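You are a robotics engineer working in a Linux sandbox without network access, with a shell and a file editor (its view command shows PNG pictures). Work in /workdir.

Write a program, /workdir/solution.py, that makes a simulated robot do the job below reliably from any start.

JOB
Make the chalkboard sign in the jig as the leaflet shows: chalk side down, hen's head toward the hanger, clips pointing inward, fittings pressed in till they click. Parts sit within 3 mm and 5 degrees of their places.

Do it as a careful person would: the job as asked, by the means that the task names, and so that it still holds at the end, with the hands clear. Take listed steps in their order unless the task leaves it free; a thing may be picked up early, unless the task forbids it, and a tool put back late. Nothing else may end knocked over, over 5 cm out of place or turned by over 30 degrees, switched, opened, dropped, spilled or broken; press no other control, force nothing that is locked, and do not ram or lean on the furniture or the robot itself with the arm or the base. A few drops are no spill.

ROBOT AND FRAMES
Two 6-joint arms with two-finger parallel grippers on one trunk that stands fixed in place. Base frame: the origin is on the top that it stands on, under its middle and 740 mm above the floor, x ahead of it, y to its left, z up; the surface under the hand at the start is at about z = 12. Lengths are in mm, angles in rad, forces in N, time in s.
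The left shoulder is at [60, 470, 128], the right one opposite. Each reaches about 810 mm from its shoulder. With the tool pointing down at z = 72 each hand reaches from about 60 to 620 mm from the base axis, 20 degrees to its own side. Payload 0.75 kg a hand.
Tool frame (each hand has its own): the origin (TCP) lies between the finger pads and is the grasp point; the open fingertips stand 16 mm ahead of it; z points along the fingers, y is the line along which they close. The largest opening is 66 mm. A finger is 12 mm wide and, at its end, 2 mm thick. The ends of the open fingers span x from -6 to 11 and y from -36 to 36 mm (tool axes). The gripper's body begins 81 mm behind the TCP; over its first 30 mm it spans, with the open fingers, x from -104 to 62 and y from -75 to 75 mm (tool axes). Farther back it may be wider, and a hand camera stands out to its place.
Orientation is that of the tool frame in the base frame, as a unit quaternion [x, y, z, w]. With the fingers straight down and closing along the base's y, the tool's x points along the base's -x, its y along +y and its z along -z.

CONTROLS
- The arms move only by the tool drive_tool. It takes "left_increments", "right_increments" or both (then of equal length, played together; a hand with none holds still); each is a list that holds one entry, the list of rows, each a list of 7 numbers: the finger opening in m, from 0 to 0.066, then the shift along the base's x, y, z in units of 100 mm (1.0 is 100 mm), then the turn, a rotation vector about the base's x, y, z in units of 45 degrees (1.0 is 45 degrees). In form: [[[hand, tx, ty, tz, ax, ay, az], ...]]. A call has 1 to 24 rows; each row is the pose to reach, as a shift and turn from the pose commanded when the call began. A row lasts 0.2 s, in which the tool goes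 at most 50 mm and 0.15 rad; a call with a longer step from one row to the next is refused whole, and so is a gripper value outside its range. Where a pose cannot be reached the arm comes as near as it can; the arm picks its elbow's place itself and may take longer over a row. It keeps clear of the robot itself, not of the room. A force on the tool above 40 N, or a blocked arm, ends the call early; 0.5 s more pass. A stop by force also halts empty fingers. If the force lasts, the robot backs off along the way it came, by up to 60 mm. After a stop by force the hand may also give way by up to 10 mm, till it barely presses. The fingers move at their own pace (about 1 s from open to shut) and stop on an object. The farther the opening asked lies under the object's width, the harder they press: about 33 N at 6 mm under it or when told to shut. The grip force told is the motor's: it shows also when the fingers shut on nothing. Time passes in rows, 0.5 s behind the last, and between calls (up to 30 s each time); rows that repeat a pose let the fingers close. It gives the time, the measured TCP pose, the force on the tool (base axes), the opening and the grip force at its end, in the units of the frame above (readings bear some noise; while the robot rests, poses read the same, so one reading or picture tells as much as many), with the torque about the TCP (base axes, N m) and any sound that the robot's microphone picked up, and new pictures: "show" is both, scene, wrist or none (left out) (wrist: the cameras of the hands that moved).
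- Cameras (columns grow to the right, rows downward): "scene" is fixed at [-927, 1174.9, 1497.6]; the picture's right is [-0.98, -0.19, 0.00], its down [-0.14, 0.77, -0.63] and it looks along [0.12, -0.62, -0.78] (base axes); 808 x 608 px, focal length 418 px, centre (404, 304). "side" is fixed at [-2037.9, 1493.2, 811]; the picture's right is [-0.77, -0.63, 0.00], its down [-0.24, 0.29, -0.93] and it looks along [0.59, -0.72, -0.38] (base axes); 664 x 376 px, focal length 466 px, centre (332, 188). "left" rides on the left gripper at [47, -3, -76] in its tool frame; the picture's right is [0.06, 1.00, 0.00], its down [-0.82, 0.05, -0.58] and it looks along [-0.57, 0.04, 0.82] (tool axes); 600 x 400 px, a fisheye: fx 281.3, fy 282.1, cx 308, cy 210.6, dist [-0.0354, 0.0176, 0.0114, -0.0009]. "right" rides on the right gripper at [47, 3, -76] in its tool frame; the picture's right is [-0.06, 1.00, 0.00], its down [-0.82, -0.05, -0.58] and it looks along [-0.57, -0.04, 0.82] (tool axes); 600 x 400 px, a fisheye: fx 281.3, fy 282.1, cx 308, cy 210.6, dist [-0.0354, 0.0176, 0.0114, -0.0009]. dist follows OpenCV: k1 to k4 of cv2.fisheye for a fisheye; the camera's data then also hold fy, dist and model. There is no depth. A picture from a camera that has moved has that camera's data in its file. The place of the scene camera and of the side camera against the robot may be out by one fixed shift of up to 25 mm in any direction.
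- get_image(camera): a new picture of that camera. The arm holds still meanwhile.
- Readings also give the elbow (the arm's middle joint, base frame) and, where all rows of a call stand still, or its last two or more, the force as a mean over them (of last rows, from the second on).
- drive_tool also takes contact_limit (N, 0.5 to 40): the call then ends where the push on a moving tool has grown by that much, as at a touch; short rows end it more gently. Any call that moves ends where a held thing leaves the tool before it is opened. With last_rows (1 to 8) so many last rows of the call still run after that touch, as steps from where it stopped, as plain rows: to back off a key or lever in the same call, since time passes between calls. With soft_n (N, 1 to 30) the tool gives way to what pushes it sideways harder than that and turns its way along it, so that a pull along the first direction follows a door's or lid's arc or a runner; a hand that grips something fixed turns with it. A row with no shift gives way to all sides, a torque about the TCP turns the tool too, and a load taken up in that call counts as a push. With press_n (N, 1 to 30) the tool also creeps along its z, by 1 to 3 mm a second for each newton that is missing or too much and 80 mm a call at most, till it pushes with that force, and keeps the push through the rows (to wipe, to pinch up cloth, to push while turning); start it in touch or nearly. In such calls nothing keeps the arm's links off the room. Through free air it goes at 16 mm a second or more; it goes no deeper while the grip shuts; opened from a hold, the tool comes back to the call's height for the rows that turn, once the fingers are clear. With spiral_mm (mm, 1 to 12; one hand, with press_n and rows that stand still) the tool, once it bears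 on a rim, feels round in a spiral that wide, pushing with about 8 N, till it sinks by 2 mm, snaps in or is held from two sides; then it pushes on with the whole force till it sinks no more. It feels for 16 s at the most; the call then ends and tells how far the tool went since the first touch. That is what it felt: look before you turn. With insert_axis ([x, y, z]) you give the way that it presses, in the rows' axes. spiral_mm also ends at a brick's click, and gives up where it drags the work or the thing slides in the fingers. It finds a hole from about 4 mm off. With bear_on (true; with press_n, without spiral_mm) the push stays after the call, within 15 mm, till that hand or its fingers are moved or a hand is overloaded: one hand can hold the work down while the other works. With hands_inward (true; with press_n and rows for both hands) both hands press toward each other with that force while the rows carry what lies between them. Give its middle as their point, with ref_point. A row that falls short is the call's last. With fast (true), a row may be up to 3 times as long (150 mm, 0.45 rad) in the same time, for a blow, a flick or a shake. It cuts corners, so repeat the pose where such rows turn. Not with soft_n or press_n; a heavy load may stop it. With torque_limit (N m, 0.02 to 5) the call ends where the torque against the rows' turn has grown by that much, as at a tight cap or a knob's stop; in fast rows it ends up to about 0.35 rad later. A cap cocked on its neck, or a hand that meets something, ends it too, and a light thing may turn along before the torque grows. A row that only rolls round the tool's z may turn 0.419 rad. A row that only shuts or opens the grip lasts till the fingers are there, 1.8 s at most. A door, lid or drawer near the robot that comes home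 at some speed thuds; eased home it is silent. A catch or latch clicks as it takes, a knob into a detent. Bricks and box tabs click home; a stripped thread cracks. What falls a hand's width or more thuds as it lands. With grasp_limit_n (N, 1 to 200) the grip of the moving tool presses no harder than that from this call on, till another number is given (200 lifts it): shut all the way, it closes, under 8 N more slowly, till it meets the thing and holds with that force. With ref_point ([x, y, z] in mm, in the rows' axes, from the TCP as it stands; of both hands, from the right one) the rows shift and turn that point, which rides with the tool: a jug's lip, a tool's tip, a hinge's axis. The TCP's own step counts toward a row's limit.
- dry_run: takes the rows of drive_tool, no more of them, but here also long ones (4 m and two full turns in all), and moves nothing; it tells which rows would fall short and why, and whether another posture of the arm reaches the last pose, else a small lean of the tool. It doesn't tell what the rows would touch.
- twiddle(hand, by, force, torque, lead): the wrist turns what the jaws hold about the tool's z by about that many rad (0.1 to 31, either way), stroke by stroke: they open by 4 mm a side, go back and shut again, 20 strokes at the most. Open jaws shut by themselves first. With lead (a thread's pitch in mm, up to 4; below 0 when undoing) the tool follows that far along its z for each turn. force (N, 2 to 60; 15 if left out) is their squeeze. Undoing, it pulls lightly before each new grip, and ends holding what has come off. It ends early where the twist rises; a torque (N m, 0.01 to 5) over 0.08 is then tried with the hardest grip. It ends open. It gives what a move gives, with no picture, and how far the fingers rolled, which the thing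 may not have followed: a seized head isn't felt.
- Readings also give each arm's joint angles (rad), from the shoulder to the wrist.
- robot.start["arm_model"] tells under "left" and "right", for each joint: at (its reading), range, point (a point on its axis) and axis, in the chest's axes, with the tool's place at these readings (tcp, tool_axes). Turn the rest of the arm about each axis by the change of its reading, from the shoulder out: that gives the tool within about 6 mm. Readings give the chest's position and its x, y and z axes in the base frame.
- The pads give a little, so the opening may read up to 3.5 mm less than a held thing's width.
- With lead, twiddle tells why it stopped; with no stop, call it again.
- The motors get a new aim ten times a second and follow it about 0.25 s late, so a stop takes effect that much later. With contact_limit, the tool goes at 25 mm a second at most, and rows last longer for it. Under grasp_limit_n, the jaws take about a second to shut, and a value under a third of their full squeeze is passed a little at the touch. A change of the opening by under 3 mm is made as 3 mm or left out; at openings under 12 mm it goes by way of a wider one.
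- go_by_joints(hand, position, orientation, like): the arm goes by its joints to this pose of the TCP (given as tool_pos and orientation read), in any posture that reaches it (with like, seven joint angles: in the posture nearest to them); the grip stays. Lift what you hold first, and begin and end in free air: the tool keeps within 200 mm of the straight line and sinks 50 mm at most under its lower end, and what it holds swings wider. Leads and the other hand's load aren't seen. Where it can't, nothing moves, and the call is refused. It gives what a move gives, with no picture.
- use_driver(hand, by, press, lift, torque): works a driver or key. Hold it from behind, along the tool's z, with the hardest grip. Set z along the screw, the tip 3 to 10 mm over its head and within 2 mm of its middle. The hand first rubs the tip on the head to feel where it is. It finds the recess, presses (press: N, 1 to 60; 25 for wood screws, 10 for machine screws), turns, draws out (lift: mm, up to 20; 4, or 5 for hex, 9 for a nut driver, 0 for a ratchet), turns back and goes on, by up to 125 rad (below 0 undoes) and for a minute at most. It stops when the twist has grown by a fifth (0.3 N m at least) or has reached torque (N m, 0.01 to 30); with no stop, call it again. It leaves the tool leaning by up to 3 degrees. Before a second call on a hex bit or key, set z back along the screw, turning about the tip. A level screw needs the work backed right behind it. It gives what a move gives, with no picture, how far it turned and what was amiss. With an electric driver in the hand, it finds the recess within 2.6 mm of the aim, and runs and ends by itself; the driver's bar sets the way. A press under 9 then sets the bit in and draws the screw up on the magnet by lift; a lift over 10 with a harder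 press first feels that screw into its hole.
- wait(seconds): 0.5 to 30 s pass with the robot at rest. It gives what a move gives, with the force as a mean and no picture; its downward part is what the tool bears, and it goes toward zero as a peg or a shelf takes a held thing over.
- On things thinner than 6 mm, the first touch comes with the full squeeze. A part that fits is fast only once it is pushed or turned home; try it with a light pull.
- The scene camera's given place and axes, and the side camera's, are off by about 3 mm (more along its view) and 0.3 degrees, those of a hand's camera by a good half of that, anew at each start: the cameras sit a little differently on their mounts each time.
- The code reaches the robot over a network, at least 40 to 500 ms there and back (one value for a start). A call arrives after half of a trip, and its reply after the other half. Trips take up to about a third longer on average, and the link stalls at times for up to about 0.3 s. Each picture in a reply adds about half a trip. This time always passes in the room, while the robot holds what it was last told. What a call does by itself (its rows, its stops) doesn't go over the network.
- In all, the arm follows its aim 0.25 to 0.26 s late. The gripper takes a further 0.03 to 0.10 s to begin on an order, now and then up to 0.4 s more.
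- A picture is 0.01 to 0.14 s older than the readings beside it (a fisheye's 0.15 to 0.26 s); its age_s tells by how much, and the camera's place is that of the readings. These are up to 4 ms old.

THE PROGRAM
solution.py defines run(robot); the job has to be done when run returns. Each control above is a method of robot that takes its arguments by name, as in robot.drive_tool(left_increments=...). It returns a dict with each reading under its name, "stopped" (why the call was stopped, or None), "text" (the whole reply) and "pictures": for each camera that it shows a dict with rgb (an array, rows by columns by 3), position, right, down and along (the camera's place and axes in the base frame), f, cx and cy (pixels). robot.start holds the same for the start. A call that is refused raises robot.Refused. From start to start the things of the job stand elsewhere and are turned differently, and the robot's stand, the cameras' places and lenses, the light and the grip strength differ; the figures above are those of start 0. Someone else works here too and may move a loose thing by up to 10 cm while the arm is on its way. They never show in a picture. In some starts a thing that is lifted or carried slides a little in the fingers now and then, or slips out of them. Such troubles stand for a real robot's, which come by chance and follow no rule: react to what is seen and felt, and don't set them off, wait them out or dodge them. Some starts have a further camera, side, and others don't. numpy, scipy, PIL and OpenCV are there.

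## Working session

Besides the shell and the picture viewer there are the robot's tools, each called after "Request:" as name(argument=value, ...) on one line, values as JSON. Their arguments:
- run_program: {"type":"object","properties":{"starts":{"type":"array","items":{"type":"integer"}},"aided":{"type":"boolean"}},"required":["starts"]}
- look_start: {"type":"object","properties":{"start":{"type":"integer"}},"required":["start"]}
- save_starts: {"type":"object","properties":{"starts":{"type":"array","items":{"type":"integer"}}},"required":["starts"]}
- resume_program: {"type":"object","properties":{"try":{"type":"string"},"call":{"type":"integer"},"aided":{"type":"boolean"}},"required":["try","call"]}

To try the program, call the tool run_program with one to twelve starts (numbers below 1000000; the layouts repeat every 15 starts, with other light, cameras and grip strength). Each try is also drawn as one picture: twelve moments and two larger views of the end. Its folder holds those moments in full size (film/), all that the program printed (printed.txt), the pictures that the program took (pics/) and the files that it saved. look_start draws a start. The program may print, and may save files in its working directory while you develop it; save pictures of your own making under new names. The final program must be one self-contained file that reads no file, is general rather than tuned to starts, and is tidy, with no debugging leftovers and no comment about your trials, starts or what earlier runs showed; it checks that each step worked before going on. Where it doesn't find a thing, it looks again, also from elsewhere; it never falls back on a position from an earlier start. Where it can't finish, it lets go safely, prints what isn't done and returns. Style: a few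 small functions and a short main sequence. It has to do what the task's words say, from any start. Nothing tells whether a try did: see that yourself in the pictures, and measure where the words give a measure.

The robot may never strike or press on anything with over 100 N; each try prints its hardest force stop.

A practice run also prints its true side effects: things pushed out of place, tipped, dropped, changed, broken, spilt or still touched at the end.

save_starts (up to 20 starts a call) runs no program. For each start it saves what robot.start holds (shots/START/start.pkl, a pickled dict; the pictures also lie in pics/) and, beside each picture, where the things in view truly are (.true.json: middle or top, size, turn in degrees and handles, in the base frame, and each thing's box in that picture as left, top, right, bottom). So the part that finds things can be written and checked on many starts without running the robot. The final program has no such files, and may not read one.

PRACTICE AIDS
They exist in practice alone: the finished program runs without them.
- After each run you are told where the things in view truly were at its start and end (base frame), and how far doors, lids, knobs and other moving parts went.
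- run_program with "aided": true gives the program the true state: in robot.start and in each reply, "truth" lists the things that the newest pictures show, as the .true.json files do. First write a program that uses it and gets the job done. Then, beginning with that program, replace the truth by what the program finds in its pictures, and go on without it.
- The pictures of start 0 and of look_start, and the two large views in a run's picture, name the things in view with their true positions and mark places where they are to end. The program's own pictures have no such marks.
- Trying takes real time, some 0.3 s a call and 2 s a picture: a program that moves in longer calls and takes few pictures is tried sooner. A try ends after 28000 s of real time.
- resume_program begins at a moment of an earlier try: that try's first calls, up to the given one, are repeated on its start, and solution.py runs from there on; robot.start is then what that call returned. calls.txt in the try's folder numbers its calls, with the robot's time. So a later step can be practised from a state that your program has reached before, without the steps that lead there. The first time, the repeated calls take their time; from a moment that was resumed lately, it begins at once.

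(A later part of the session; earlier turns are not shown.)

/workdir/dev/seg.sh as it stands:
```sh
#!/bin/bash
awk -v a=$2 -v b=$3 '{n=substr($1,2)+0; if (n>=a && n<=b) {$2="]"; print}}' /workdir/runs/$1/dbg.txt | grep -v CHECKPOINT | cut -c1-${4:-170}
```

```bash
cd /workdir && cat src/i_handling.py src/j_steps.py
```

```text
# ---------------------------------------------------------------- picking up and putting down

EMPTY = 1.0


def levelled(place):
    """A pose with any slight tilt taken out, since parts rest on their faces."""
    up = place[:3, abs(place[2, :3]).argmax()]
    tilt = np.cross(up * np.sign(up[2]), Z)
    return moved(place, np.r_[0, 0, 0, tilt * (norm(tilt) < 0.08)])


def examine(cell, thing):
    """Looks closely at a part from several sides and corrects its pose and its kind; tells whether it is there."""
    kind, place = thing.kind, thing.place
    aims = [carry(place, kind.shape.middle + x * X) for x in ((-70, 0, 70) if kind in RAILS else (0, 0))]
    views = look_round(cell, aims, 140 if kind in PINS else 200)
    for view in views:
        view.expect(cell.others(thing))
    if kind in PINS:
        place, share = recognise(kind, thing.middle, views)
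        place = levelled(place)
    elif kind is BOARD:
        guesses = [place @ pose((x, y, 0), turn * Z) for x, y, turn in box((0, -22, 22), (0, -15, 15), (0, -0.15, 0.15))]
        place, share = best_fit(kind, guesses, views, (8, 8, 4, 0.05, 0.05, 0.1), (14, 9, 6, 4, 2.5, 2))
    else:
        spread = 8, 8, 4, *(0.002 + 0.03 * place[:2, 1] ** 2), 0.1
        kind, place = read_rail(fit(kind, levelled(place), views, spread, (14, 9, 6))[0], views)
        place, share, _ = fit(kind, place, views, spread, (5, 4, 2.5, 2))
    debug('examine', kind.name, place, share, gap(thing.place, place) / np.repeat([1, DEG], 3), view=views, things=[Thing(kind, place)])
    if share < 0.4 or any(other.kind is kind and norm(gap(other.place, place)[:3]) < 8 for other in cell.others(thing)):
        return False
    thing.kind, thing.place = kind, place
    return True


def find_parts(cell, kind, views, zone):
    if kind in PINS:
        return find_fittings(cell, kind, 2, views, zone)
    return [cell.things.pop()] if find_large(cell, kind, views, zone, [kind.shape.middle[2] * 1.5], 180) else []


def candidates(cell, kind):
    """Where a loose part of a kind may be: where it last was, then round that place, then anywhere on the table."""
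    lookalikes = [thing for other in RAILS if kind in RAILS and other is not kind for thing in cell.loose(other)]
    for thing in cell.loose(kind)[::-1] + lookalikes:
        cell.things.remove(thing)
        yield thing
        if thing not in cell.things:
            views = look_round(cell, ring(*thing.middle[:2], 60, 20, 5), 220)
            yield from find_parts(cell, thing.kind, views, within(thing.middle, 170))
    for height in 215, 260:
        views = [view for arm in cell.arms for view in sweep(cell, arm, height)] + circle_jig(cell, cell.arms[1], 3, [260])
        yield from find_parts(cell, kind, views, ON_TABLE)


def pick_out(cell, kind):
    """A loose part of a kind, with its pose checked from close by."""
    for thing in candidates(cell, kind):
        cell.things.append(thing)
        if not examine(cell, thing) and kind is not BOARD:
            cell.things.remove(thing)
        elif thing.kind is kind:
            return thing
    raise Failure(f'no {kind.name} is in sight')


def take(cell, arm, thing, grip, skew):
    """Grips a part and lifts it."""
    tool, width = (column[grip] for column in grips(thing.kind)[:2])
    thing.tried.append(thing.place @ tool)
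    arm.opening = min(66, width + slack(skew) + 16 * (thing.kind is BOARD))
    cell.use(arm).travel(askew(thing.place @ tool, skew) @ pose(-32 * Z))
    view = arm.look()
    view.expect(cell.others(thing))
    place, share, _ = fit(thing.kind, thing.place, [view], (3, 3, 0.3, 0.005, 0.005, 0.05))
    debug('take', gap(thing.place, place) / np.repeat([1, DEG], 3), share, view=view, things=[Thing(thing.kind, place)])
    if share > 0.2:
        thing.place = place
    elif len(thing.tried) % 2:
        raise Trouble(f'the {thing.kind.name} is not where it was')
    goal = askew(thing.place @ tool, skew)
    left = arm.approach(goal, -14 * goal[:3, 2], 0.9)
    if left > 3.5:
        raise Trouble(f'the fingers do not get round the {thing.kind.name}')
    arm.grip(0)
    debug('gripped', width, arm.width, arm.read('gripper_force'), gap(arm.tool(), goal) / np.repeat([1, DEG], 3))
    if arm.width < EMPTY or abs(arm.width - width) > 3 + 20 * norm(skew):
        arm.grip(max(width, arm.width) + slack(skew))
        raise Trouble(f'the fingers did not shut on the {thing.kind.name} as they should')
    arm.load, arm.source, cell.heard = thing, thing.place, ''
    arm.hold = arm.first_hold = pose((inv(arm.tool()) @ goal)[:3, 3] * (1, 0, 1) + 4 * norm(skew) * Z) @ inv(tool)
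    arm.glide(pose(32 * Z) @ arm.tool(), 6)


def check_hold(arm):
    """Measures how the part sits between the fingers, where it may have slid; gives the picture."""
    view, kind = arm.look(), arm.load.kind
    if arm.width < EMPTY:
        raise Trouble(f'the {kind.name} has slipped out of the fingers')
    view.camera, view.colours['dark'] = arm.camera, view.colour('black')
    if kind in PINS:
        slides, spread = box((0, -2.5, 2.5, -5, 5), [0], [0]), (1, 0.5, 0.5, 0.01, 0.02, 0.02)
    else:
        slides, spread = box((0, -6, 6), [0], (0, 6)), (3, 0.5, 3, 0.01, 0.1, 0.02)
    arm.hold, share = best_fit(kind, pose(slides) @ arm.first_hold, [view], spread)
    view.camera = arm.tool() @ arm.camera
    debug('hold', gap(arm.first_hold, arm.hold) / np.repeat([1, DEG], 3), share, arm.width, view=view, things=[Thing(kind, arm.held)])
    view.expect([Thing(kind, arm.held)])
    return view


def let_go(arm):
    arm.relax()
    arm.load.place, arm.load = arm.held, None
    arm.grip(arm.width + 9)
    arm.glide(arm.tool() @ pose(-30 * Z), 6)


def set_down(arm, place):
    arm.travel(arm.tool_for(pose(30 * Z) @ place))
    check_hold(arm)
    arm.approach(arm.tool_for(pose(-Z) @ place), 14 * Z, 3)
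    let_go(arm)


def clicked(cell, thing):
    """Whether a fitting has been heard to click home."""
    thing.fitted, cell.heard = thing.fitted or 'snap' in cell.heard, ''
    return thing.fitted


def back_off(cell):
    """Brings the hands into free air after a mishap, and notes where a part was lost."""
    for arm in cell.arms:
        if arm.load and arm.load.kind in PINS and clicked(cell, arm.load):
            let_go(arm)
        if arm.load:
            arm.grip(0)
        if arm.load and arm.width < EMPTY:
            place = pose(-arm.held[2, 3] * Z) @ arm.held
            sunk = cell.relief(arm.load).over(carry(place, arm.load.kind.shape.points), 0)
            arm.load.place, arm.load = pose(-sunk * Z) @ place, None
        if arm.tool()[2, 3] < 100:
            arm.glide(pose(25 * Z) @ arm.tool() if arm.load else arm.tool() @ pose(-30 * Z), 6)


def touch(cell, point):
    """Sets the shut fingertips of one hand on a point; gives that arm."""
    tools, relief, options = pose(point + 12 * Z) @ ATTITUDES @ pose(-FINGERTIP), cell.relief(), []
    for arm in cell.arms:
        joints, good = arm.reach(tools)
        good &= arm.reach(pose(20 * Z) @ tools)[1] & (arm.room(joints, relief, 0) > 0)
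        options += [(tool[2, 2] + 0.01 * norm(angles - arm.joints), arm, tool) for tool, angles in zip(tools[good], joints[good])]
    if not options:
        raise Trouble('no hand gets there')
    _, arm, tool = min(options, key=lambda option: option[0])
    arm.grip(0)
    cell.use(arm).travel(pose(20 * Z) @ tool)
    arm.approach(pose(-14 * Z) @ tool, 14 * Z, 1.5)
    return arm


def drag(cell, point, shift):
    """Draws a thing along with the fingertips set on a point of its top."""
    arm = touch(cell, point)
    arm.creep(pose(shift + 1.5 * unit(shift)) @ arm.tool(), unit(shift), [30] + [4] * 7)
    arm.relax()
    arm.glide(pose(30 * Z) @ arm.tool(), 6)


def draw_out(cell, thing):
    """Draws a part that the fingers cannot get round toward open table."""
    space = open_table(cell.relief(thing)) * within(thing.middle, 30)
    top = np.r_[thing.middle[:2], carry(thing.place, thing.kind.shape.points)[:, 2].max()]
    shift = (TABLE.reshape(-1, 3)[space.argmax()] - top) * (1, 1, 0) if space.any() else -25 * X
    drag(cell, top, shift)
    thing.place = pose(shift) @ thing.place


# ---------------------------------------------------------------- fitting the parts

def lay_rail(arm, seat):
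    """Lays a rail between the jig's blocks; the short ones come in from outside, against the mitres."""
    arm.travel(arm.tool_for(pose(38 * Z) @ seat))
    check_hold(arm)
    goal = arm.tool_for(seat @ pose((0, 0.3, -1.5)))
    if arm.load.kind is not LONG_RAIL:
        arm.settle(pose(16.5 * Z) @ goal, 14 * Z - 8 * seat[:3, 1], 2)
    if arm.approach(goal, 16.5 * Z) > 1.5:
        arm.push(pose(-2 * Z) @ arm.tool(), -6 * Z)
    debug('laid', gap(seat, arm.held) / np.repeat([1, DEG], 3), arm.read('contact_force'))
    let_go(arm)


def vantage(arm, seat):
    """A pose over a seat from which the camera sees the holes past the fitting in the hand."""
    kind, shifts = arm.load.kind, box(range(-60, 11, 10), (-20, 0, 20), (-20, 0))
    tools = pose(32 * Z) @ arm.tool_for(seat) @ pose(shifts)
    rims = carry(seat, np.vstack([ring(x, y, 9, 0) for x, y, _ in PINS[kind]]))
    hand = Shape([carry(arm.hold, solid) for solid in kind.shape.solids] + list(finger_points(arm.width, (-30, 16))), 20)
    eye = arm.camera[:3, 3]
    hidden = [np.isfinite(hand.hit(eye, points - eye)).mean() for points in carry(inv(tools), rims)]
    joints, good = arm.reach(tools)
    room = arm.room(joints, arm.cell.relief(arm.load), arm.width, carry(arm.hold, kind.shape.points[::5]))
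    return tools[np.argmin(norm(shifts, axis=1) / 500 + hidden + np.array([9, 0.5, 0.1, 0])[room * good])]


def sight_holes(arm, seat):
    """Where the holes for the fitting in the hand are."""
    arm.travel(vantage(arm, seat))
    view, pins = check_hold(arm), carry(seat, PINS[arm.load.kind])
    holes, contrasts = map(np.array, zip(*(find_hole(view, pin) for pin in pins)))
    debug('holes', *(holes - pins)[:, :2], contrasts, 'pitch', norm(holes[0] - holes[-1]))
    seen = contrasts > 0.35
    return holes if seen.all() else pins + (holes - pins)[seen].sum(0)


def close_mitre(arm, aim, holes, first):
    """Draws two rails together with one pin of the joiner in the hand."""
    tip, along = PINS[JOINER][first] - 10 * Z, unit(holes[1 - first] - holes[first])
    tilted = aim @ spin(Y, np.sign(tip[0]) * 11 * DEG)
    tilted = pose(holes[first] - carry(tilted, tip)) @ tilted
    arm.approach(arm.tool_for(pose(-5 * Z) @ tilted), 11 * Z)
    arm.push(pose(2 * along) @ arm.tool(), 2 * along - Z)
    debug('drawn', gap(tilted, arm.held) / np.repeat([1, DEG], 3), along, arm.read('contact_force'))
    arm.relax()


def square_mitre(arm, turn):
    """Slides two rails along their mitre by turning the joiner that stands in their holes."""
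    arm.glide(arm.tool_for(moved(arm.held, np.r_[0, 0, 0, -1.3 * turn])), 1)
    debug('squared', arm.read('contact_force'))


def press(arm, thing, seat):
    """Presses a fitting down, harder and harder, till it clicks; tells whether it went into its holes."""
    for force in 8, 17, 24:
        if clicked(arm.cell, thing) or (force > 20 and arm.held[2, 3] > seat[2, 3] + 2.5):
            break
        with suppress(Trouble):
            arm.push(pose(min(seat[2, 3] - arm.held[2, 3], -1) * Z) @ arm.tool(), -force * Z)
        debug('press', force, gap(seat, arm.held) / np.repeat([1, DEG], 3), arm.read('contact_force'), arm.width)
    return clicked(arm.cell, thing) or arm.held[2, 3] < seat[2, 3] + 2.5


def feed(arm, seat, holes, attempt):
    """Lowers a fitting's pins into holes; tells whether it stands in them, ready to be pressed."""
    pins, joining = carry(seat, PINS[arm.load.kind]), arm.load.kind is JOINER
    turn = np.cross(unit(pins[-1] - pins[0]), unit(holes[-1] - holes[0]))
    aim = moved(seat, np.r_[(holes - pins).mean(0), 0.8 * turn])
    if joining and norm(holes[1] - holes[0]) > 24.9 and attempt % 3 < 2:
        close_mitre(arm, aim, holes, attempt % 3)
        return False
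    sunk = arm.approach(arm.tool_for(pose(4 * Z) @ aim)) < 3
    debug('fed', sunk, turn / DEG, gap(aim, arm.held) / np.repeat([1, DEG], 3), arm.read('contact_force'))
    if joining and sunk and norm(turn) > (2.5 + 0.5 * attempt) * DEG and not clicked(arm.cell, arm.load):
        square_mitre(arm, turn)
        return False
    return sunk


def plug(arm, seat):
    """Plugs the fitting in the hand in, looking anew after each miss. One that has slid in the fingers is put back."""
    cell, thing = arm.cell, arm.load
    for attempt, aside in enumerate([*np.zeros((3, 3)), *ring(0, 0, 0.8, 0, 3), *ring(0, 0, -1.5, 0, 5)]):
        holes = sight_holes(arm, seat) + aside
        if norm(gap(arm.first_hold, arm.hold)[:3]) > 1.5 + 0.2 * len(thing.tried):
            break
        if (feed(arm, seat, holes, attempt) and press(arm, thing, seat)) or clicked(cell, thing):
            let_go(arm)
            return press_home(cell, thing, seat)
        arm.glide(pose(20 * Z) @ arm.tool())
    set_down(arm, arm.source)


def press_home(cell, thing, seat):
    """Presses with the fingertips on a fitting that stands in its holes but has not clicked."""
    if not clicked(cell, thing):
        arm = touch(cell, carry(seat, thing.kind.shape.points[:, 2].max() * Z))
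        arm.hold = inv(arm.tool()) @ seat
        press(arm, thing, seat)
        arm.glide(pose(30 * Z) @ arm.tool(), 6)


BUSY_HAND = Kind('hand', [np.vstack([box((-10, 15), (-10, 10), [16]), box((-120, 70), (-85, 85), (-70, -450))])], 'dark black', 12)


def watch_board(cell, arm):
    """Measures with the other hand's camera how the board sits in this hand."""
    board = arm.load
    board.place = arm.held
    cell.things.append(Thing(BUSY_HAND, arm.tool()))
    try:
        examine(cell, board)
        cell.use(arm)
    finally:
        cell.things.pop()
    arm.hold = inv(arm.tool()) @ board.place


def lay_board(arm, entry):
    """Sets the board's far edge into the rabbet, then lets its near edge down on the lower finger."""
    seat = entry @ inv(BOARD_ENTRY)
    ahead = seat[:3, 1]
    arm.travel(arm.tool_for(pose(35 * Z) @ entry))
    watch_board(arm.cell, arm)
    back = 12 * Z - 12 * ahead
    arm.settle(arm.tool_for(pose(back) @ entry), back, 3)
    arm.settle(arm.tool_for(pose(0.25 * back) @ entry), back, 0.8)
    arm.glide(pose(-0.4 * back) @ arm.tool(), 2)
    debug('board in', gap(entry, arm.held) / np.repeat([1, DEG], 3), arm.read('contact_force'))
    relief = arm.cell.relief(arm.load)
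    arm.load.place, arm.load = seat, None
    arm.grip(40)
    arm.glide(finger_ramp(arm, arm.tool(), entry, relief)[0], 3)
    debug('board down', arm.read('contact_force'))
    arm.glide(pose(-18 * ahead) @ arm.tool(), 2)
    arm.glide(pose(40 * Z) @ arm.tool())


def slide_board(cell, board, seat):
    """Draws the board toward its seat with the fingertips, by the corner that is farthest out."""
    corners = box((-45, 45), (-70, 70), [2])
    errors = (carry(seat, corners) - carry(board.place, corners)) * (1, 1, 0)
    worst = norm(errors, axis=1).argmax()
    drag(cell, carry(board.place, corners[worst]), errors[worst])


# ---------------------------------------------------------------- the job

def survey(cell):
    """Finds the jig, the arms' errors, and everything on the table."""
    cell.things.append(Thing(UNSEEN, pose()))
    for arm in cell.arms:
        views = sweep(cell, arm, 235)
        arm.grey = table_grey(views)
        cell.views += views
    calibrate(cell)
    for arm in cell.arms[::-1]:
        cell.views += circle_jig(cell, arm, 5, (290, 340))
    calibrate(cell)
    cell.things.pop()
    find_bench(cell)
    for kind in LONG_RAIL, LONG_RAIL, SHORT_RAIL, SHORT_RAIL:
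        find_large(cell, kind, cell.views, ON_TABLE, [17], 180)
    for kind in JOINER, HANGER, CLIP:
        cell.things += find_fittings(cell, kind, len(SEATS[kind]), cell.views, ON_TABLE)


def find_hen(cell):
    """Finds the hen's red head on the chalkboard: that side is to lie up, and the hanger goes to that end of the jig."""
    board = cell.loose(BOARD)[0]
    for _ in range(2):
        face = carry(board.place, box(range(-64, 65, 4), range(-92, 93, 4), [2]))[None]
        for view in look_round(cell, [carry(board.place, 90 * Z) - 30 * Z] * 3, 160):
            head = face[view.votes(face, 'scarlet', cell.things) > 0.5]
            debug('hen', len(head), head.mean(0))
            if len(head) > 10 and carry(inv(board.place), view.camera[:3, 3])[2] > 0:
                cell.jig = cell.jig @ spin(Z, np.pi * (head[:, 1].mean() < board.middle[1]))
                return
        board.place = board.place @ spin(Y, np.pi)
    raise Trouble('the hen is not in sight')


def misfit(thing, seat):
    """How far a part lies off a seat at the most: across, and upward."""
    errors = carry(thing.place, thing.kind.shape.points) - carry(seat, thing.kind.shape.points)
    return norm(errors[:, :2], axis=1).max(), errors[:, 2].max()


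def free_seats(cell, kind):
    taken = [thing.place for thing in cell.things if thing.kind is kind and thing.fitted]
    turns = (0, np.pi) if kind in (JOINER, HANGER, BOARD) else [0]
    seats = [cell.jig @ seat @ spin(Z, turn) for seat in SEATS[kind] for turn in turns]
    return [seat for seat in seats if all(norm(gap(seat, place)[:3]) > 20 for place in taken)]


def fetch(cell, thing, seats):
    """Takes a part up, for one of these seats or for a place where it can be gripped better."""
    goals = [seat @ BOARD_ENTRY for seat in seats] if thing.kind is BOARD else seats
    move = plan(cell, thing, goals)
    if not move and thing.kind is BOARD:
        raise Trouble('there is no way to grip the chalkboard')
    if not move:
        return draw_out(cell, thing)
    arm, grip, skew, target = move
    put = plug if thing.kind in PINS else lay_board if thing.kind is BOARD else lay_rail
    errand = partial(put if any(target is goal for goal in goals) else set_down, arm, target)
    arm.errands = chain([errand] * (9 if thing.kind is BOARD else 3), repeat(partial(set_down, arm, thing.place)))
    take(cell, arm, thing, grip, skew)


def advance(cell, kind):
    """Looks at a loose part of a kind and does the next thing that it needs."""
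    seats, thing = free_seats(cell, kind), pick_out(cell, kind)
    seat = min(seats, key=lambda seat: misfit(thing, seat))
    across, height = misfit(thing, seat)
    debug('misfit', across, height)
    if kind in PINS:
        thing.fitted = across < 3 and clicked(cell, thing)
    else:
        thing.fitted = across < min(2.2 + 0.5 * len(thing.tried), 3.5) and height < (1.7 if kind is BOARD else 3)
    if kind is BOARD and not thing.fitted and height < 25:
        slide_board(cell, thing, seat)
    elif not thing.fitted:
        fetch(cell, thing, [seat] if kind is BOARD else seats)


def install(cell, kind):
    """Fills all the seats for a kind of part."""
    for _ in range(24 + 12 * len(SEATS[kind])):
        if not free_seats(cell, kind):
            return
        try:
            next((next(arm.errands) for arm in cell.arms if arm.load), partial(advance, cell, kind))()
        except Trouble as trouble:
            print(f'{kind.name}: {trouble}')
            debug('TROUBLE', trouble)
            with suppress(Trouble):
                back_off(cell)
        debug('CHECKPOINT', cell)
    raise Failure(f'a {kind.name} does not go into its place')


def clear_hands(cell):
    """Puts back what a hand still holds, and takes both hands away."""
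    for arm in cell.arms:
        with suppress(Trouble):
            if arm.load:
                set_down(arm, arm.source)
        with suppress(Trouble):
            if arm.load:
                let_go(arm)
            arm.travel(arm.rest)


def run(robot):
    cell, left = Cell(robot), list(SEATS)
    try:
        survey(cell)
        debug('CHECKPOINT', cell)
        find_hen(cell)
        for kind in SEATS:
            install(cell, kind)
            left.remove(kind)
    except Failure as failure:
        print(f"Not finished, as {failure}. Still to be fitted: {', '.join(kind.name for kind in left)}.")
    clear_hands(cell)
```

```bash
cd /workdir && python3 dev/sum.py '033*27' | grep -E 'clip|hanger@'; python3 dev/sum.py '033*35' | grep -E 'hanger@';  python3 dev/sum.py '033*29' | grep -E 'clip@'; python3 dev/sum.py '033*28' | grep -E 'clip@'; dev/seg.sh 033_start27 475 735 150 | grep -vE 'travel|move' | head -150
```

```text
 clip@434: e59 R16[5>5]S t53 e67 R16[50>40] t53 + SNAP@475; e69 R16[50>40] t49 h37{-1.9,0.1,0} h33{-2.1,0.0,-0} e69 L16[5>5]S t74 e64 L16[52>45] t58 h39{-2.0,0.1,-0} + h39{-2.0,0.1,-0} + h38{-1.9,0.1,-0} + h38{-1.9,0.1,-0} + h38{-1.9,0.1,-0} + p24 SNAP@595; e60 L3[20>20]kS t43 e70 R16[50>40] t65 h44{-2.1,0.1,0} h43{-2.3,0.1,0} e60 R16[50>40] t65 + SNAP@677; e61 R16[5>5]S t61 e67 L16[55>35] t52 + SNAP@726;
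 hanger@734: e59 R54[35>40] t41 miss miss miss miss miss + p24 SNAP@805;
 hanger@646: e58 R54[35>35] t47 <653:right hand out of reach, approached as far as the arm c> <654:right hand out of reach, approached as far as the arm c> !!654:the fingers do not get round the hanger; e56 R54[35>35] t36 <666:right hand out of reach, approached as far as the arm c> <667:right hand out of reach, approached as far as the arm c> !!667:the fingers do not get round the hanger; e60 R54[40>40]S t65 <678:right hand out of reach, approached as far as the arm c> <679:right hand out of reach, approached as far as the arm c> !!679:the fingers do not get round the hanger; e54 R54[35>35] t40 <689:right hand out of reach, approached as far as the arm c> <690:right hand out of reach, approached as far as the arm c> !!690:the fingers do not get round the hanger; e58 R12[0>0]S t55 e64 L54[0>nan] t46 + SNAP@740;
 clip@477: e55 R3[15>15]S t37 e61 R16[45>45] t55 miss + SNAP@531; e53 R3[5>5]S t11 !!542:the clip is not where it was; e53 R3[6>10]S t18 e65 R16[50>40] t63 + SNAP@590; e53 R16[15>15]S t69 e52 L16[49>45] t43 h46{-3.1,-0.0,0} h30{-3.4,-0.1,0} e56 L16[45>45] t51 + SNAP@669; e44 L3[30>30]kS t23 h29{0.5,0.1,-0} e57 L16[55>35] t46 + SNAP@726;
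 clip@513: e63 R3[0>0]S t38 e70 R16[45>45] t57 + SNAP@552; e65 R16[55>35] t48 !!575:something is in the way of the right hand; + SNAP@585; e63 R16[20>20]S t49 e55 L16[50>40] t31 + SNAP@634; e59 R16[5>5]S t64 e72 L16[50>40] t44 + SNAP@687;
[475 ] NOTE heard: snap
[475 ] press 17 [-0.35 0.04 0.45 0.48 0.18 -0.29] (1.60 3.60 20.80) 14.80
[483 ] examine clip <[132.9 48. 5.4] [ 27.5 90. 100.9]> 0.69 [ 0.39 0.91 -0.23 -1.12 -0.44 0.67]
[483 ] misfit 141.06 -16.87
[483 ] plan clip 4.85 1.99 0 3 1 16 1.69 lean (50.00 40.00) [0. 0. 0.] <[434.2 84.8 34. ] [90.2 0. 0. ]>
[486 ] take [-1.17 4. 0.11 -0.02 -0.01 -2.02] 0.49
[487 ] settle 0 [ 0.13 -0.2 -1.55 -0.01 -0.11 -0.2 ] (-1.50 -7.30 2.60)
[488 ] approach [-0.88 -1.53 0. 0.03 -0.05 -0.21] (-0.80 -6.80 3.60)
[489 ] approach [-0.53 -0.25 -0.4 0.11 -0.11 -0.25] (-0.70 -7.40 3.80)
[490 ] gripped 16 15.10 32.80 [ 0.25 -0.43 -0.11 -0.32 0.28 0.26]
[494 ] hold [-1.93 0. 0.14 -0.01 0.24 0.08] 0.37 15.10
[494 ] holes [-0.25 -0.5 ] [1.05] pitch 0.00
[497 ] hold [-2.12 -0. 0.04 0.01 -0.09 -0.07] 0.33 15.00
[498 ] settle 0 [ 0.26 0.07 2.49 0.6 -0.43 0.2 ] (0.00 1.10 3.20)
[499 ] approach [ 0.63 0.08 2.21 0.56 -0.21 0.09] (-1.40 -2.90 6.80)
[500 ] approach [ 0.82 0.72 2.39 0.85 -0.07 -0.04] (0.20 -3.20 7.90)
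[510 ] examine clip <[133.6 49. 5.6] [ 75.7 90. 148.1]> 0.69 [ 0.39 -4.58 -1.82 -0.79 0.01 3.04]
[510 ] misfit 139.90 -16.64
[510 ] plan clip 5.55 1.80 6 3 0 16 0.20 lean (5.00 5.00) [0. 0. 0.] <[152. 0. 7.] [90. 90. 0.]>
[512 ] take [ 0.1 -0.13 -0.04 -0.01 -0.02 -0.03] 0.74
[513 ] settle 0 [-1.18 -1.13 0.19 -0.05 -0.12 -0. ] (0.90 -1.80 3.20)
[514 ] settle 1 [ 1.04 0.08 1.3 -0.28 -0.24 -0.1 ] (0.60 -1.30 3.00)
[515 ] settle 2 [ 0.03 -0.03 0.1 -0.21 -0.15 0.07] (1.10 -0.70 2.70)
[516 ] approach [-0.13 0.25 -0.38 -0.05 -0.13 0.07] (1.10 -2.30 3.00)
[517 ] gripped 16 15.00 33.40 [ 0.43 -0.45 0.69 0.05 0.13 -0.07]
[521 ] hold [-0.19 0.14 0.27 0.02 -0.33 -1.12] 0.58 14.80
[522 ] settle 0 [ 1.25 -1.61 2.7 -0.46 -0.19 0.03] (0.90 -1.90 3.10)
[523 ] approach [ 0.33 -1.18 0.18 -0.46 -0.19 0.03] (0.20 -1.80 3.20)
[531 ] examine clip <[151.7 -1.8 5.8] [-97. 83.2 172.9]> 0.64 [-0.16 -1.28 0.43 -6.42 0.86 0.1 ]
[531 ] misfit 163.48 -15.34
[531 ] plan clip 5.02 2.56 1 3 0 16 1.69 lean (51.71 45.00) [0. 0. 0.] <[265.6 84.3 34. ] [-89.8 0. 0. ]>
[534 ] take [-0.24 -1.7 0.12 0. 0.01 -0.76] 0.58
[535 ] settle 0 [-0.19 0.71 0.53 0.25 -0.05 0.16] (-1.70 6.30 4.60)
[536 ] approach [-0.1 -0. 0.18 0.12 0.04 0.1 ] (-2.00 7.00 4.60)
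[537 ] gripped 16 14.80 33.00 [ 0.03 0.69 -0.06 0.02 0.1 -0.17]
[541 ] hold [-1.97 0. 0.09 -0. -0.26 0.02] 0.39 14.80
[541 ] holes [-0.25 -0.5 ] [0.89] pitch 0.00
[542 ] settle 0 [ 0.1 -0.09 0.83 -0.03 -0.09 0.14] (1.40 -0.10 3.10)
[543 ] approach [ 0.25 -0.73 2.61 -0.46 -0.22 0.19] (-1.10 2.70 9.00)
[544 ] approach [ 0.64 -1.19 2.57 -0.78 -0.4 0.17] (-2.50 7.60 13.90)
[544 ] fed True [0. 0. 0.] [ 0.79 -1.43 6.74 -0.78 -0.4 0.17] (-2.50 7.60 13.90)
[545 ] press 8 [ 0.69 -1.94 6.69 -1.36 -0.64 0.18] (-5.50 10.00 22.30) 14.80
[546 ] press 17 [ 0.73 -1.97 7.06 -2.13 -1.2 0.24] (-2.50 7.90 32.10) 14.80
[549 ] hold [-1.96 -0. 0.1 0. -0.27 -0.01] 0.39 14.80
[549 ] holes [ 0. -0.75] [1.02] pitch 0.00
[550 ] settle 0 [0.06 0.23 0.35 0.16 0.17 0.32] (1.90 -0.40 2.80)
[551 ] approach [ 0.21 -0.63 2.76 -0.14 0.03 0.37] (1.00 2.60 7.30)
[552 ] approach [ 0.4 -0.98 2.71 -0.52 -0. 0.47] (-0.50 5.00 11.70)
[552 ] fed True [0. 0. 0.] [ 0.5 -1.15 6.82 -0.52 -0. 0.47] (-0.50 5.00 11.70)
[553 ] press 8 [ 0.76 -1.93 6.78 -1.21 -0.41 0.29] (-5.40 10.10 22.80) 14.80
[554 ] press 17 [ 0.88 -1.91 6.72 -1.73 -0.94 0.24] (-4.40 7.70 29.20) 14.80
[557 ] hold [-1.94 0. 0.1 -0. -0.27 0.05] 0.38 14.80
[557 ] holes [ 0.25 -1. ] [0.96] pitch 0.00
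[558 ] settle 0 [ 0.8 -0.43 1.03 -0.23 0.2 -0.2 ] (1.70 -0.30 3.90)
[559 ] settle 1 [-0.41 0.61 -0.29 -0.18 0.13 0.27] (1.50 -1.30 4.30)
[560 ] settle 2 [ 0.1 -0.09 0.1 -0.33 -0.05 -0.18] (1.70 0.30 3.90)
[561 ] approach [-0.35 -1.07 2.82 -0.59 -0.22 -0.2 ] (0.60 2.50 6.70)
[562 ] approach [-0.06 -1.33 2.69 -0.87 -0.29 -0.18] (-2.90 8.00 14.40)
[562 ] fed True [0. 0. 0.] [-0.01 -1.6 6.87 -0.87 -0.29 -0.18] (-2.90 8.00 14.40)
[563 ] press 8 [ 0.3 -2.59 6.91 -1.31 -0.54 -0.17] (-5.10 10.40 22.90) 14.80
[564 ] press 17 [ 0.44 -2.6 6.76 -1.94 -0.54 0.19] (-3.70 6.50 28.60) 14.80
[567 ] hold [-1.91 0. 0.09 -0. -0.25 0.02] 0.38 14.80
[567 ] holes [-0.25 -0.75] [1.09] pitch 0.00
[568 ] settle 0 [ 1. 1.62 -0.96 0.14 0.23 0.09] (-2.00 1.20 1.70)
[569 ] settle 1 [ 0.51 -1.69 1.58 -0.12 -0.08 -0.04] (1.50 -0.10 4.00)
[570 ] settle 2 [-0.5 0.93 -0.36 -0. 0.09 0.15] (2.10 0.00 4.50)
[571 ] settle 3 [-0.6 0.72 -0.97 -0. 0.45 0.17] (-1.30 2.00 1.90)
[572 ] settle 4 [ 0.4 -0.17 0.55 -0.11 -0.08 -0.05] (2.70 -0.50 3.20)
[573 ] approach [ 0.86 -0.74 2.77 -0.27 -0.14 -0.02] (-1.20 4.60 8.40)
[574 ] approach [ 1.05 -1.11 2.74 -0.54 -0.21 0. ] (-2.20 5.60 11.90)
[574 ] fed True [0. 0. 0.] [ 1.12 -1.28 6.86 -0.54 -0.21 0. ] (-2.20 5.60 11.90)
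[575 ] press 8 [ 1.91 -2.18 6.82 -1.3 -0.48 -0.06] (-4.60 10.60 22.50) 14.80
[576 ] press 17 [ 2. -2.25 6.76 -1.72 -0.97 -0.21] (-3.30 6.50 30.70) 14.80
[579 ] hold [-1.89 0. 0.1 0. -0.27 -0. ] 0.38 14.80
[579 ] holes [ 0.25 -0.75] [1.07] pitch 0.00
[580 ] settle 0 [-0.4 -0.19 -0.17 -0.22 0.24 -0.15] (1.30 0.00 3.90)
[581 ] approach [ 0.05 -0.56 2.15 -0.37 0.1 -0.1 ] (0.70 0.80 5.00)
[582 ] approach [ 0.84 -0.02 1.12 -0.51 -0.05 -0.04] (-1.20 4.90 8.90)
[582 ] fed True [0. 0. 0.] [ 0.85 -0.18 5.22 -0.51 -0.05 -0.04] (-1.20 4.90 8.90)
[583 ] press 8 [ 0.25 0.94 -0.62 -0.05 -0.33 -0.1 ] (-0.40 -0.10 11.20) 14.80
[584 ] press 17 [ 0.33 1.08 -1.14 0.06 -0.59 -0.08] (2.90 -5.10 18.40) 14.80
[585 ] press 24 [ 0.15 1.08 -1.98 0.38 -0.92 -0.03] (5.30 -7.70 23.40) 14.80
[591 ] settle 0 [ 0.16 -0.67 0.98 -0.18 -0.18 -0.06] (1.90 -2.00 4.20)
[592 ] approach [ 0.87 -1.72 2.17 -0.29 -0.21 -0.06] (1.00 -0.80 6.40)
[593 ] approach [ 1.17 -2.22 1.78 -0.4 -0.24 -0.06] (2.20 -3.80 10.50)
[594 ] press 8 [ 0.18 -0.43 0.01 -0.25 0.05 0.11] (-0.90 1.70 13.80) 0.00
[595 ] NOTE heard: snap
[595 ] press 17 [-0.3 0.27 -0.89 -0.06 0.22 0. ] (0.70 -0.90 23.10) 0.00
[604 ] examine clip <[521.5 -15.3 6.3] [116.9 90. 117.3]> 0.60 [-0.09 0.34 1.28 -3.92 2.49 -1.15]
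[604 ] misfit 147.45 -15.96
[604 ] plan clip 9.75 5.36 61 2 0 3 1.39 lean (20.00 20.00) [-0.25 0. 0. ] <[ 60. 140. 7.] [-30. 90. 0.]>
[609 ] take [ 0.15 -0.94 0.02 -0.01 0. 0.18] 0.43
[610 ] settle 0 [ 3.84 1.92 -0.19 0.16 -0.32 0.12] (-13.70 11.90 -0.20)
[611 ] settle 1 [ 0.83 -1.39 1.65 -0.32 -0.66 0.04] (-6.30 5.80 0.20)
[612 ] settle 2 [-1.77 1.87 -2.5 0.41 -0.26 -0.02] (-11.20 10.90 1.20)
[613 ] settle 3 [ 0.52 -0.11 0.6 0.41 -0.24 0.05] (-13.30 11.50 0.20)
[614 ] approach [-0.42 -0.17 -0.53 0.07 -0.23 0.09] (-12.90 12.60 1.10)
[615 ] gripped 3 1.80 33.50 [-0.78 1.86 -0.19 0.27 0.39 -0.16]
[618 ] hold [-0.28 0.07 -0.02 0.01 0.08 0.15] 0.30 1.80
[619 ] settle 0 [-1.51 0.77 -1.47 0.19 0.4 -0.33] (0.40 -1.70 3.40)
[620 ] approach [-1.22 0.86 0.67 0.26 0.27 -0.32] (1.00 0.40 3.90)
[621 ] approach [-1.2 0.57 -0.24 0.23 0.38 -0.23] (-0.20 -0.20 5.20)
[629 ] examine clip <[ 57.8 139.5 5.1] [ 81.8 90. 111.5]> 0.70 [-0.89 -1.19 -0.6 -0.25 -0.42 0.21]
[629 ] misfit 285.32 -17.20
[629 ] plan clip 4.85 1.99 0 2 1 16 1.69 lean (50.00 40.00) [0. 0. 0.] <[434.2 84.8 34. ] [90.2 0. 0. ]>
[634 ] take [-4.78 4.72 0.25 -0.01 -0.03 0.48] 0.65
[635 ] settle 0 [ 1.97 -0.67 -0.37 0.09 0.08 -0.12] (-3.10 -12.40 2.70)
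[636 ] settle 1 [-0.03 0.51 -0.74 0.13 -0.05 -0.17] (-2.50 -11.00 2.50)
[637 ] approach [ 1.59 -0.55 -0.11 0.05 -0.05 -0.21] (-2.60 -13.30 3.60)
[638 ] approach [ 1.71 -0.16 0.17 0.1 -0.06 -0.36] (-0.60 -11.10 4.60)
[639 ] gripped 16 15.00 33.80 [ 0.29 -0.53 0.05 -0.13 0.08 0.25]
[643 ] hold [-2.11 0. 0.15 -0.01 0.42 0.11] 0.44 15.00
[643 ] holes [-0.25 -0.5 ] [1.13] pitch 0.00
[646 ] hold [-2.28 0. 0.05 -0.02 0.07 0.21] 0.43 15.00
[647 ] settle 0 [ 1.09 -0.94 -0.5 -0.11 -0.29 -0.02] (-0.80 -2.20 3.40)
[648 ] approach [ 1.4 0.26 2.74 -0. 0.2 -0.49] (1.00 2.10 3.70)
[649 ] approach [ 1.4 0.6 2.7 0.18 0.42 -0.55] (0.30 0.30 5.60)
[659 ] examine clip <[ 56. 142.9 6.1] [-32. 90. 0.]> 0.60 [ 1.4 -2.43 -1.15 0.06 -0.66 -1.8 ]
[659 ] misfit 287.98 -16.18
[659 ] plan clip 5.71 1.80 0 2 1 16 1.69 lean (50.00 40.00) [0. 0. 0.] <[434.2 84.8 34. ] [90.2 0. 0. ]>
[663 ] take [-2.85 4.52 0.08 -0.03 -0.02 0.18] 0.65
[664 ] settle 0 [ 1.28 -1.83 -0.24 -0.41 -0.28 -0.13] (-1.40 -10.90 3.10)
[665 ] settle 1 [ 0.01 0.29 0.08 -0.19 -0.23 0.06] (-2.90 -12.50 2.70)
[666 ] approach [ 0. -0.02 0.38 -0.3 -0.23 0.03] (-1.00 -9.30 2.50)
[667 ] gripped 16 15.00 32.90 [-0. -0.36 -0.08 0.3 0.23 -0.04]
[671 ] hold [-0.52 0.09 0.05 -0. 0.59 0.26] 0.60 15.00
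[671 ] holes [-0.25 -0.5 ] [1.18] pitch 0.00
[672 ] settle 0 [-1.33 1.23 0.28 0.08 -0.03 0.33] (1.60 1.30 3.90)
[673 ] settle 1 [-0.56 0.22 -0.26 0.15 0.06 -0.19] (1.30 1.70 3.20)
[674 ] approach [-0.13 0.32 2.05 0.41 -0.06 -0.28] (1.20 2.30 4.70)
[675 ] approach [-0.65 0.33 -0.06 0.4 -0.06 -0.31] (1.60 2.70 4.80)
[675 ] fed True [0. 0. 0.] [-0.56 0.46 4.02 0.4 -0.06 -0.31] (1.60 2.70 4.80)
[676 ] press 8 [-0.85 0.09 -1.65 0.77 -0.08 -0.41] (-3.00 -3.40 11.10) 15.00
[677 ] NOTE heard: snap
[677 ] press 17 [-0.68 0.27 -2.69 1.1 -0.22 -0.6 ] (3.80 5.40 19.70) 15.00
[685 ] examine clip <[ 417.9 -269.5 6.5] [60.1 90. 96.1]> 0.61 [ 0.52 -0.21 -0.18 -5.64 3.28 0.6 ]
[685 ] misfit 316.94 -15.81
[685 ] plan clip 7.28 2.20 4 1 1 16 0.20 lean (5.00 5.00) [0. 0. 0.] <[152. 0. 7.] [90. 90. 0.]>
[687 ] take [ 0.23 -0.26 -0.03 -0. -0.02 -0.27] 0.61
[688 ] settle 0 [ 0.69 0.75 0.81 0.07 -0.31 -0.13] (1.80 0.10 3.30)
[689 ] settle 1 [ 0.24 0.11 0.04 -0.18 -0.36 0.23] (0.90 -0.10 3.70)
[690 ] approach [-1.08 1.21 0.75 0.11 -0.05 0.28] (1.70 1.10 3.30)
[691 ] approach [-1.15 1.11 0.56 0.21 -0.09 0.27] (1.40 0.30 3.60)
[692 ] gripped 16 15.00 33.10 [ 0.74 -1. -0.26 -0.22 0.1 -0.38]
[696 ] hold [ 0.48 -0.08 0.11 0.02 -0.59 -0.94] 0.51 15.00
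[697 ] settle 0 [ 1.87 -0.69 -0.76 0.24 0.05 -0.47] (-0.50 1.90 2.80)
[698 ] approach [ 1.91 -1.75 0.31 0.23 -0.01 -0.4 ] (-0.80 1.80 5.00)
[706 ] examine clip <[154. -3.1 6.8] [ 77.3 90. -14.6]> 0.67 [ 0.12 -1.35 0.47 -0.07 -0. 2.21]
[706 ] misfit 160.97 -15.51
[706 ] plan clip 5.23 1.80 0 1 0 16 1.69 lean (55.00 35.00) [0. 0. 0.] <[265.9 -19.7 34. ] [-89.8 0. 0. ]>
```

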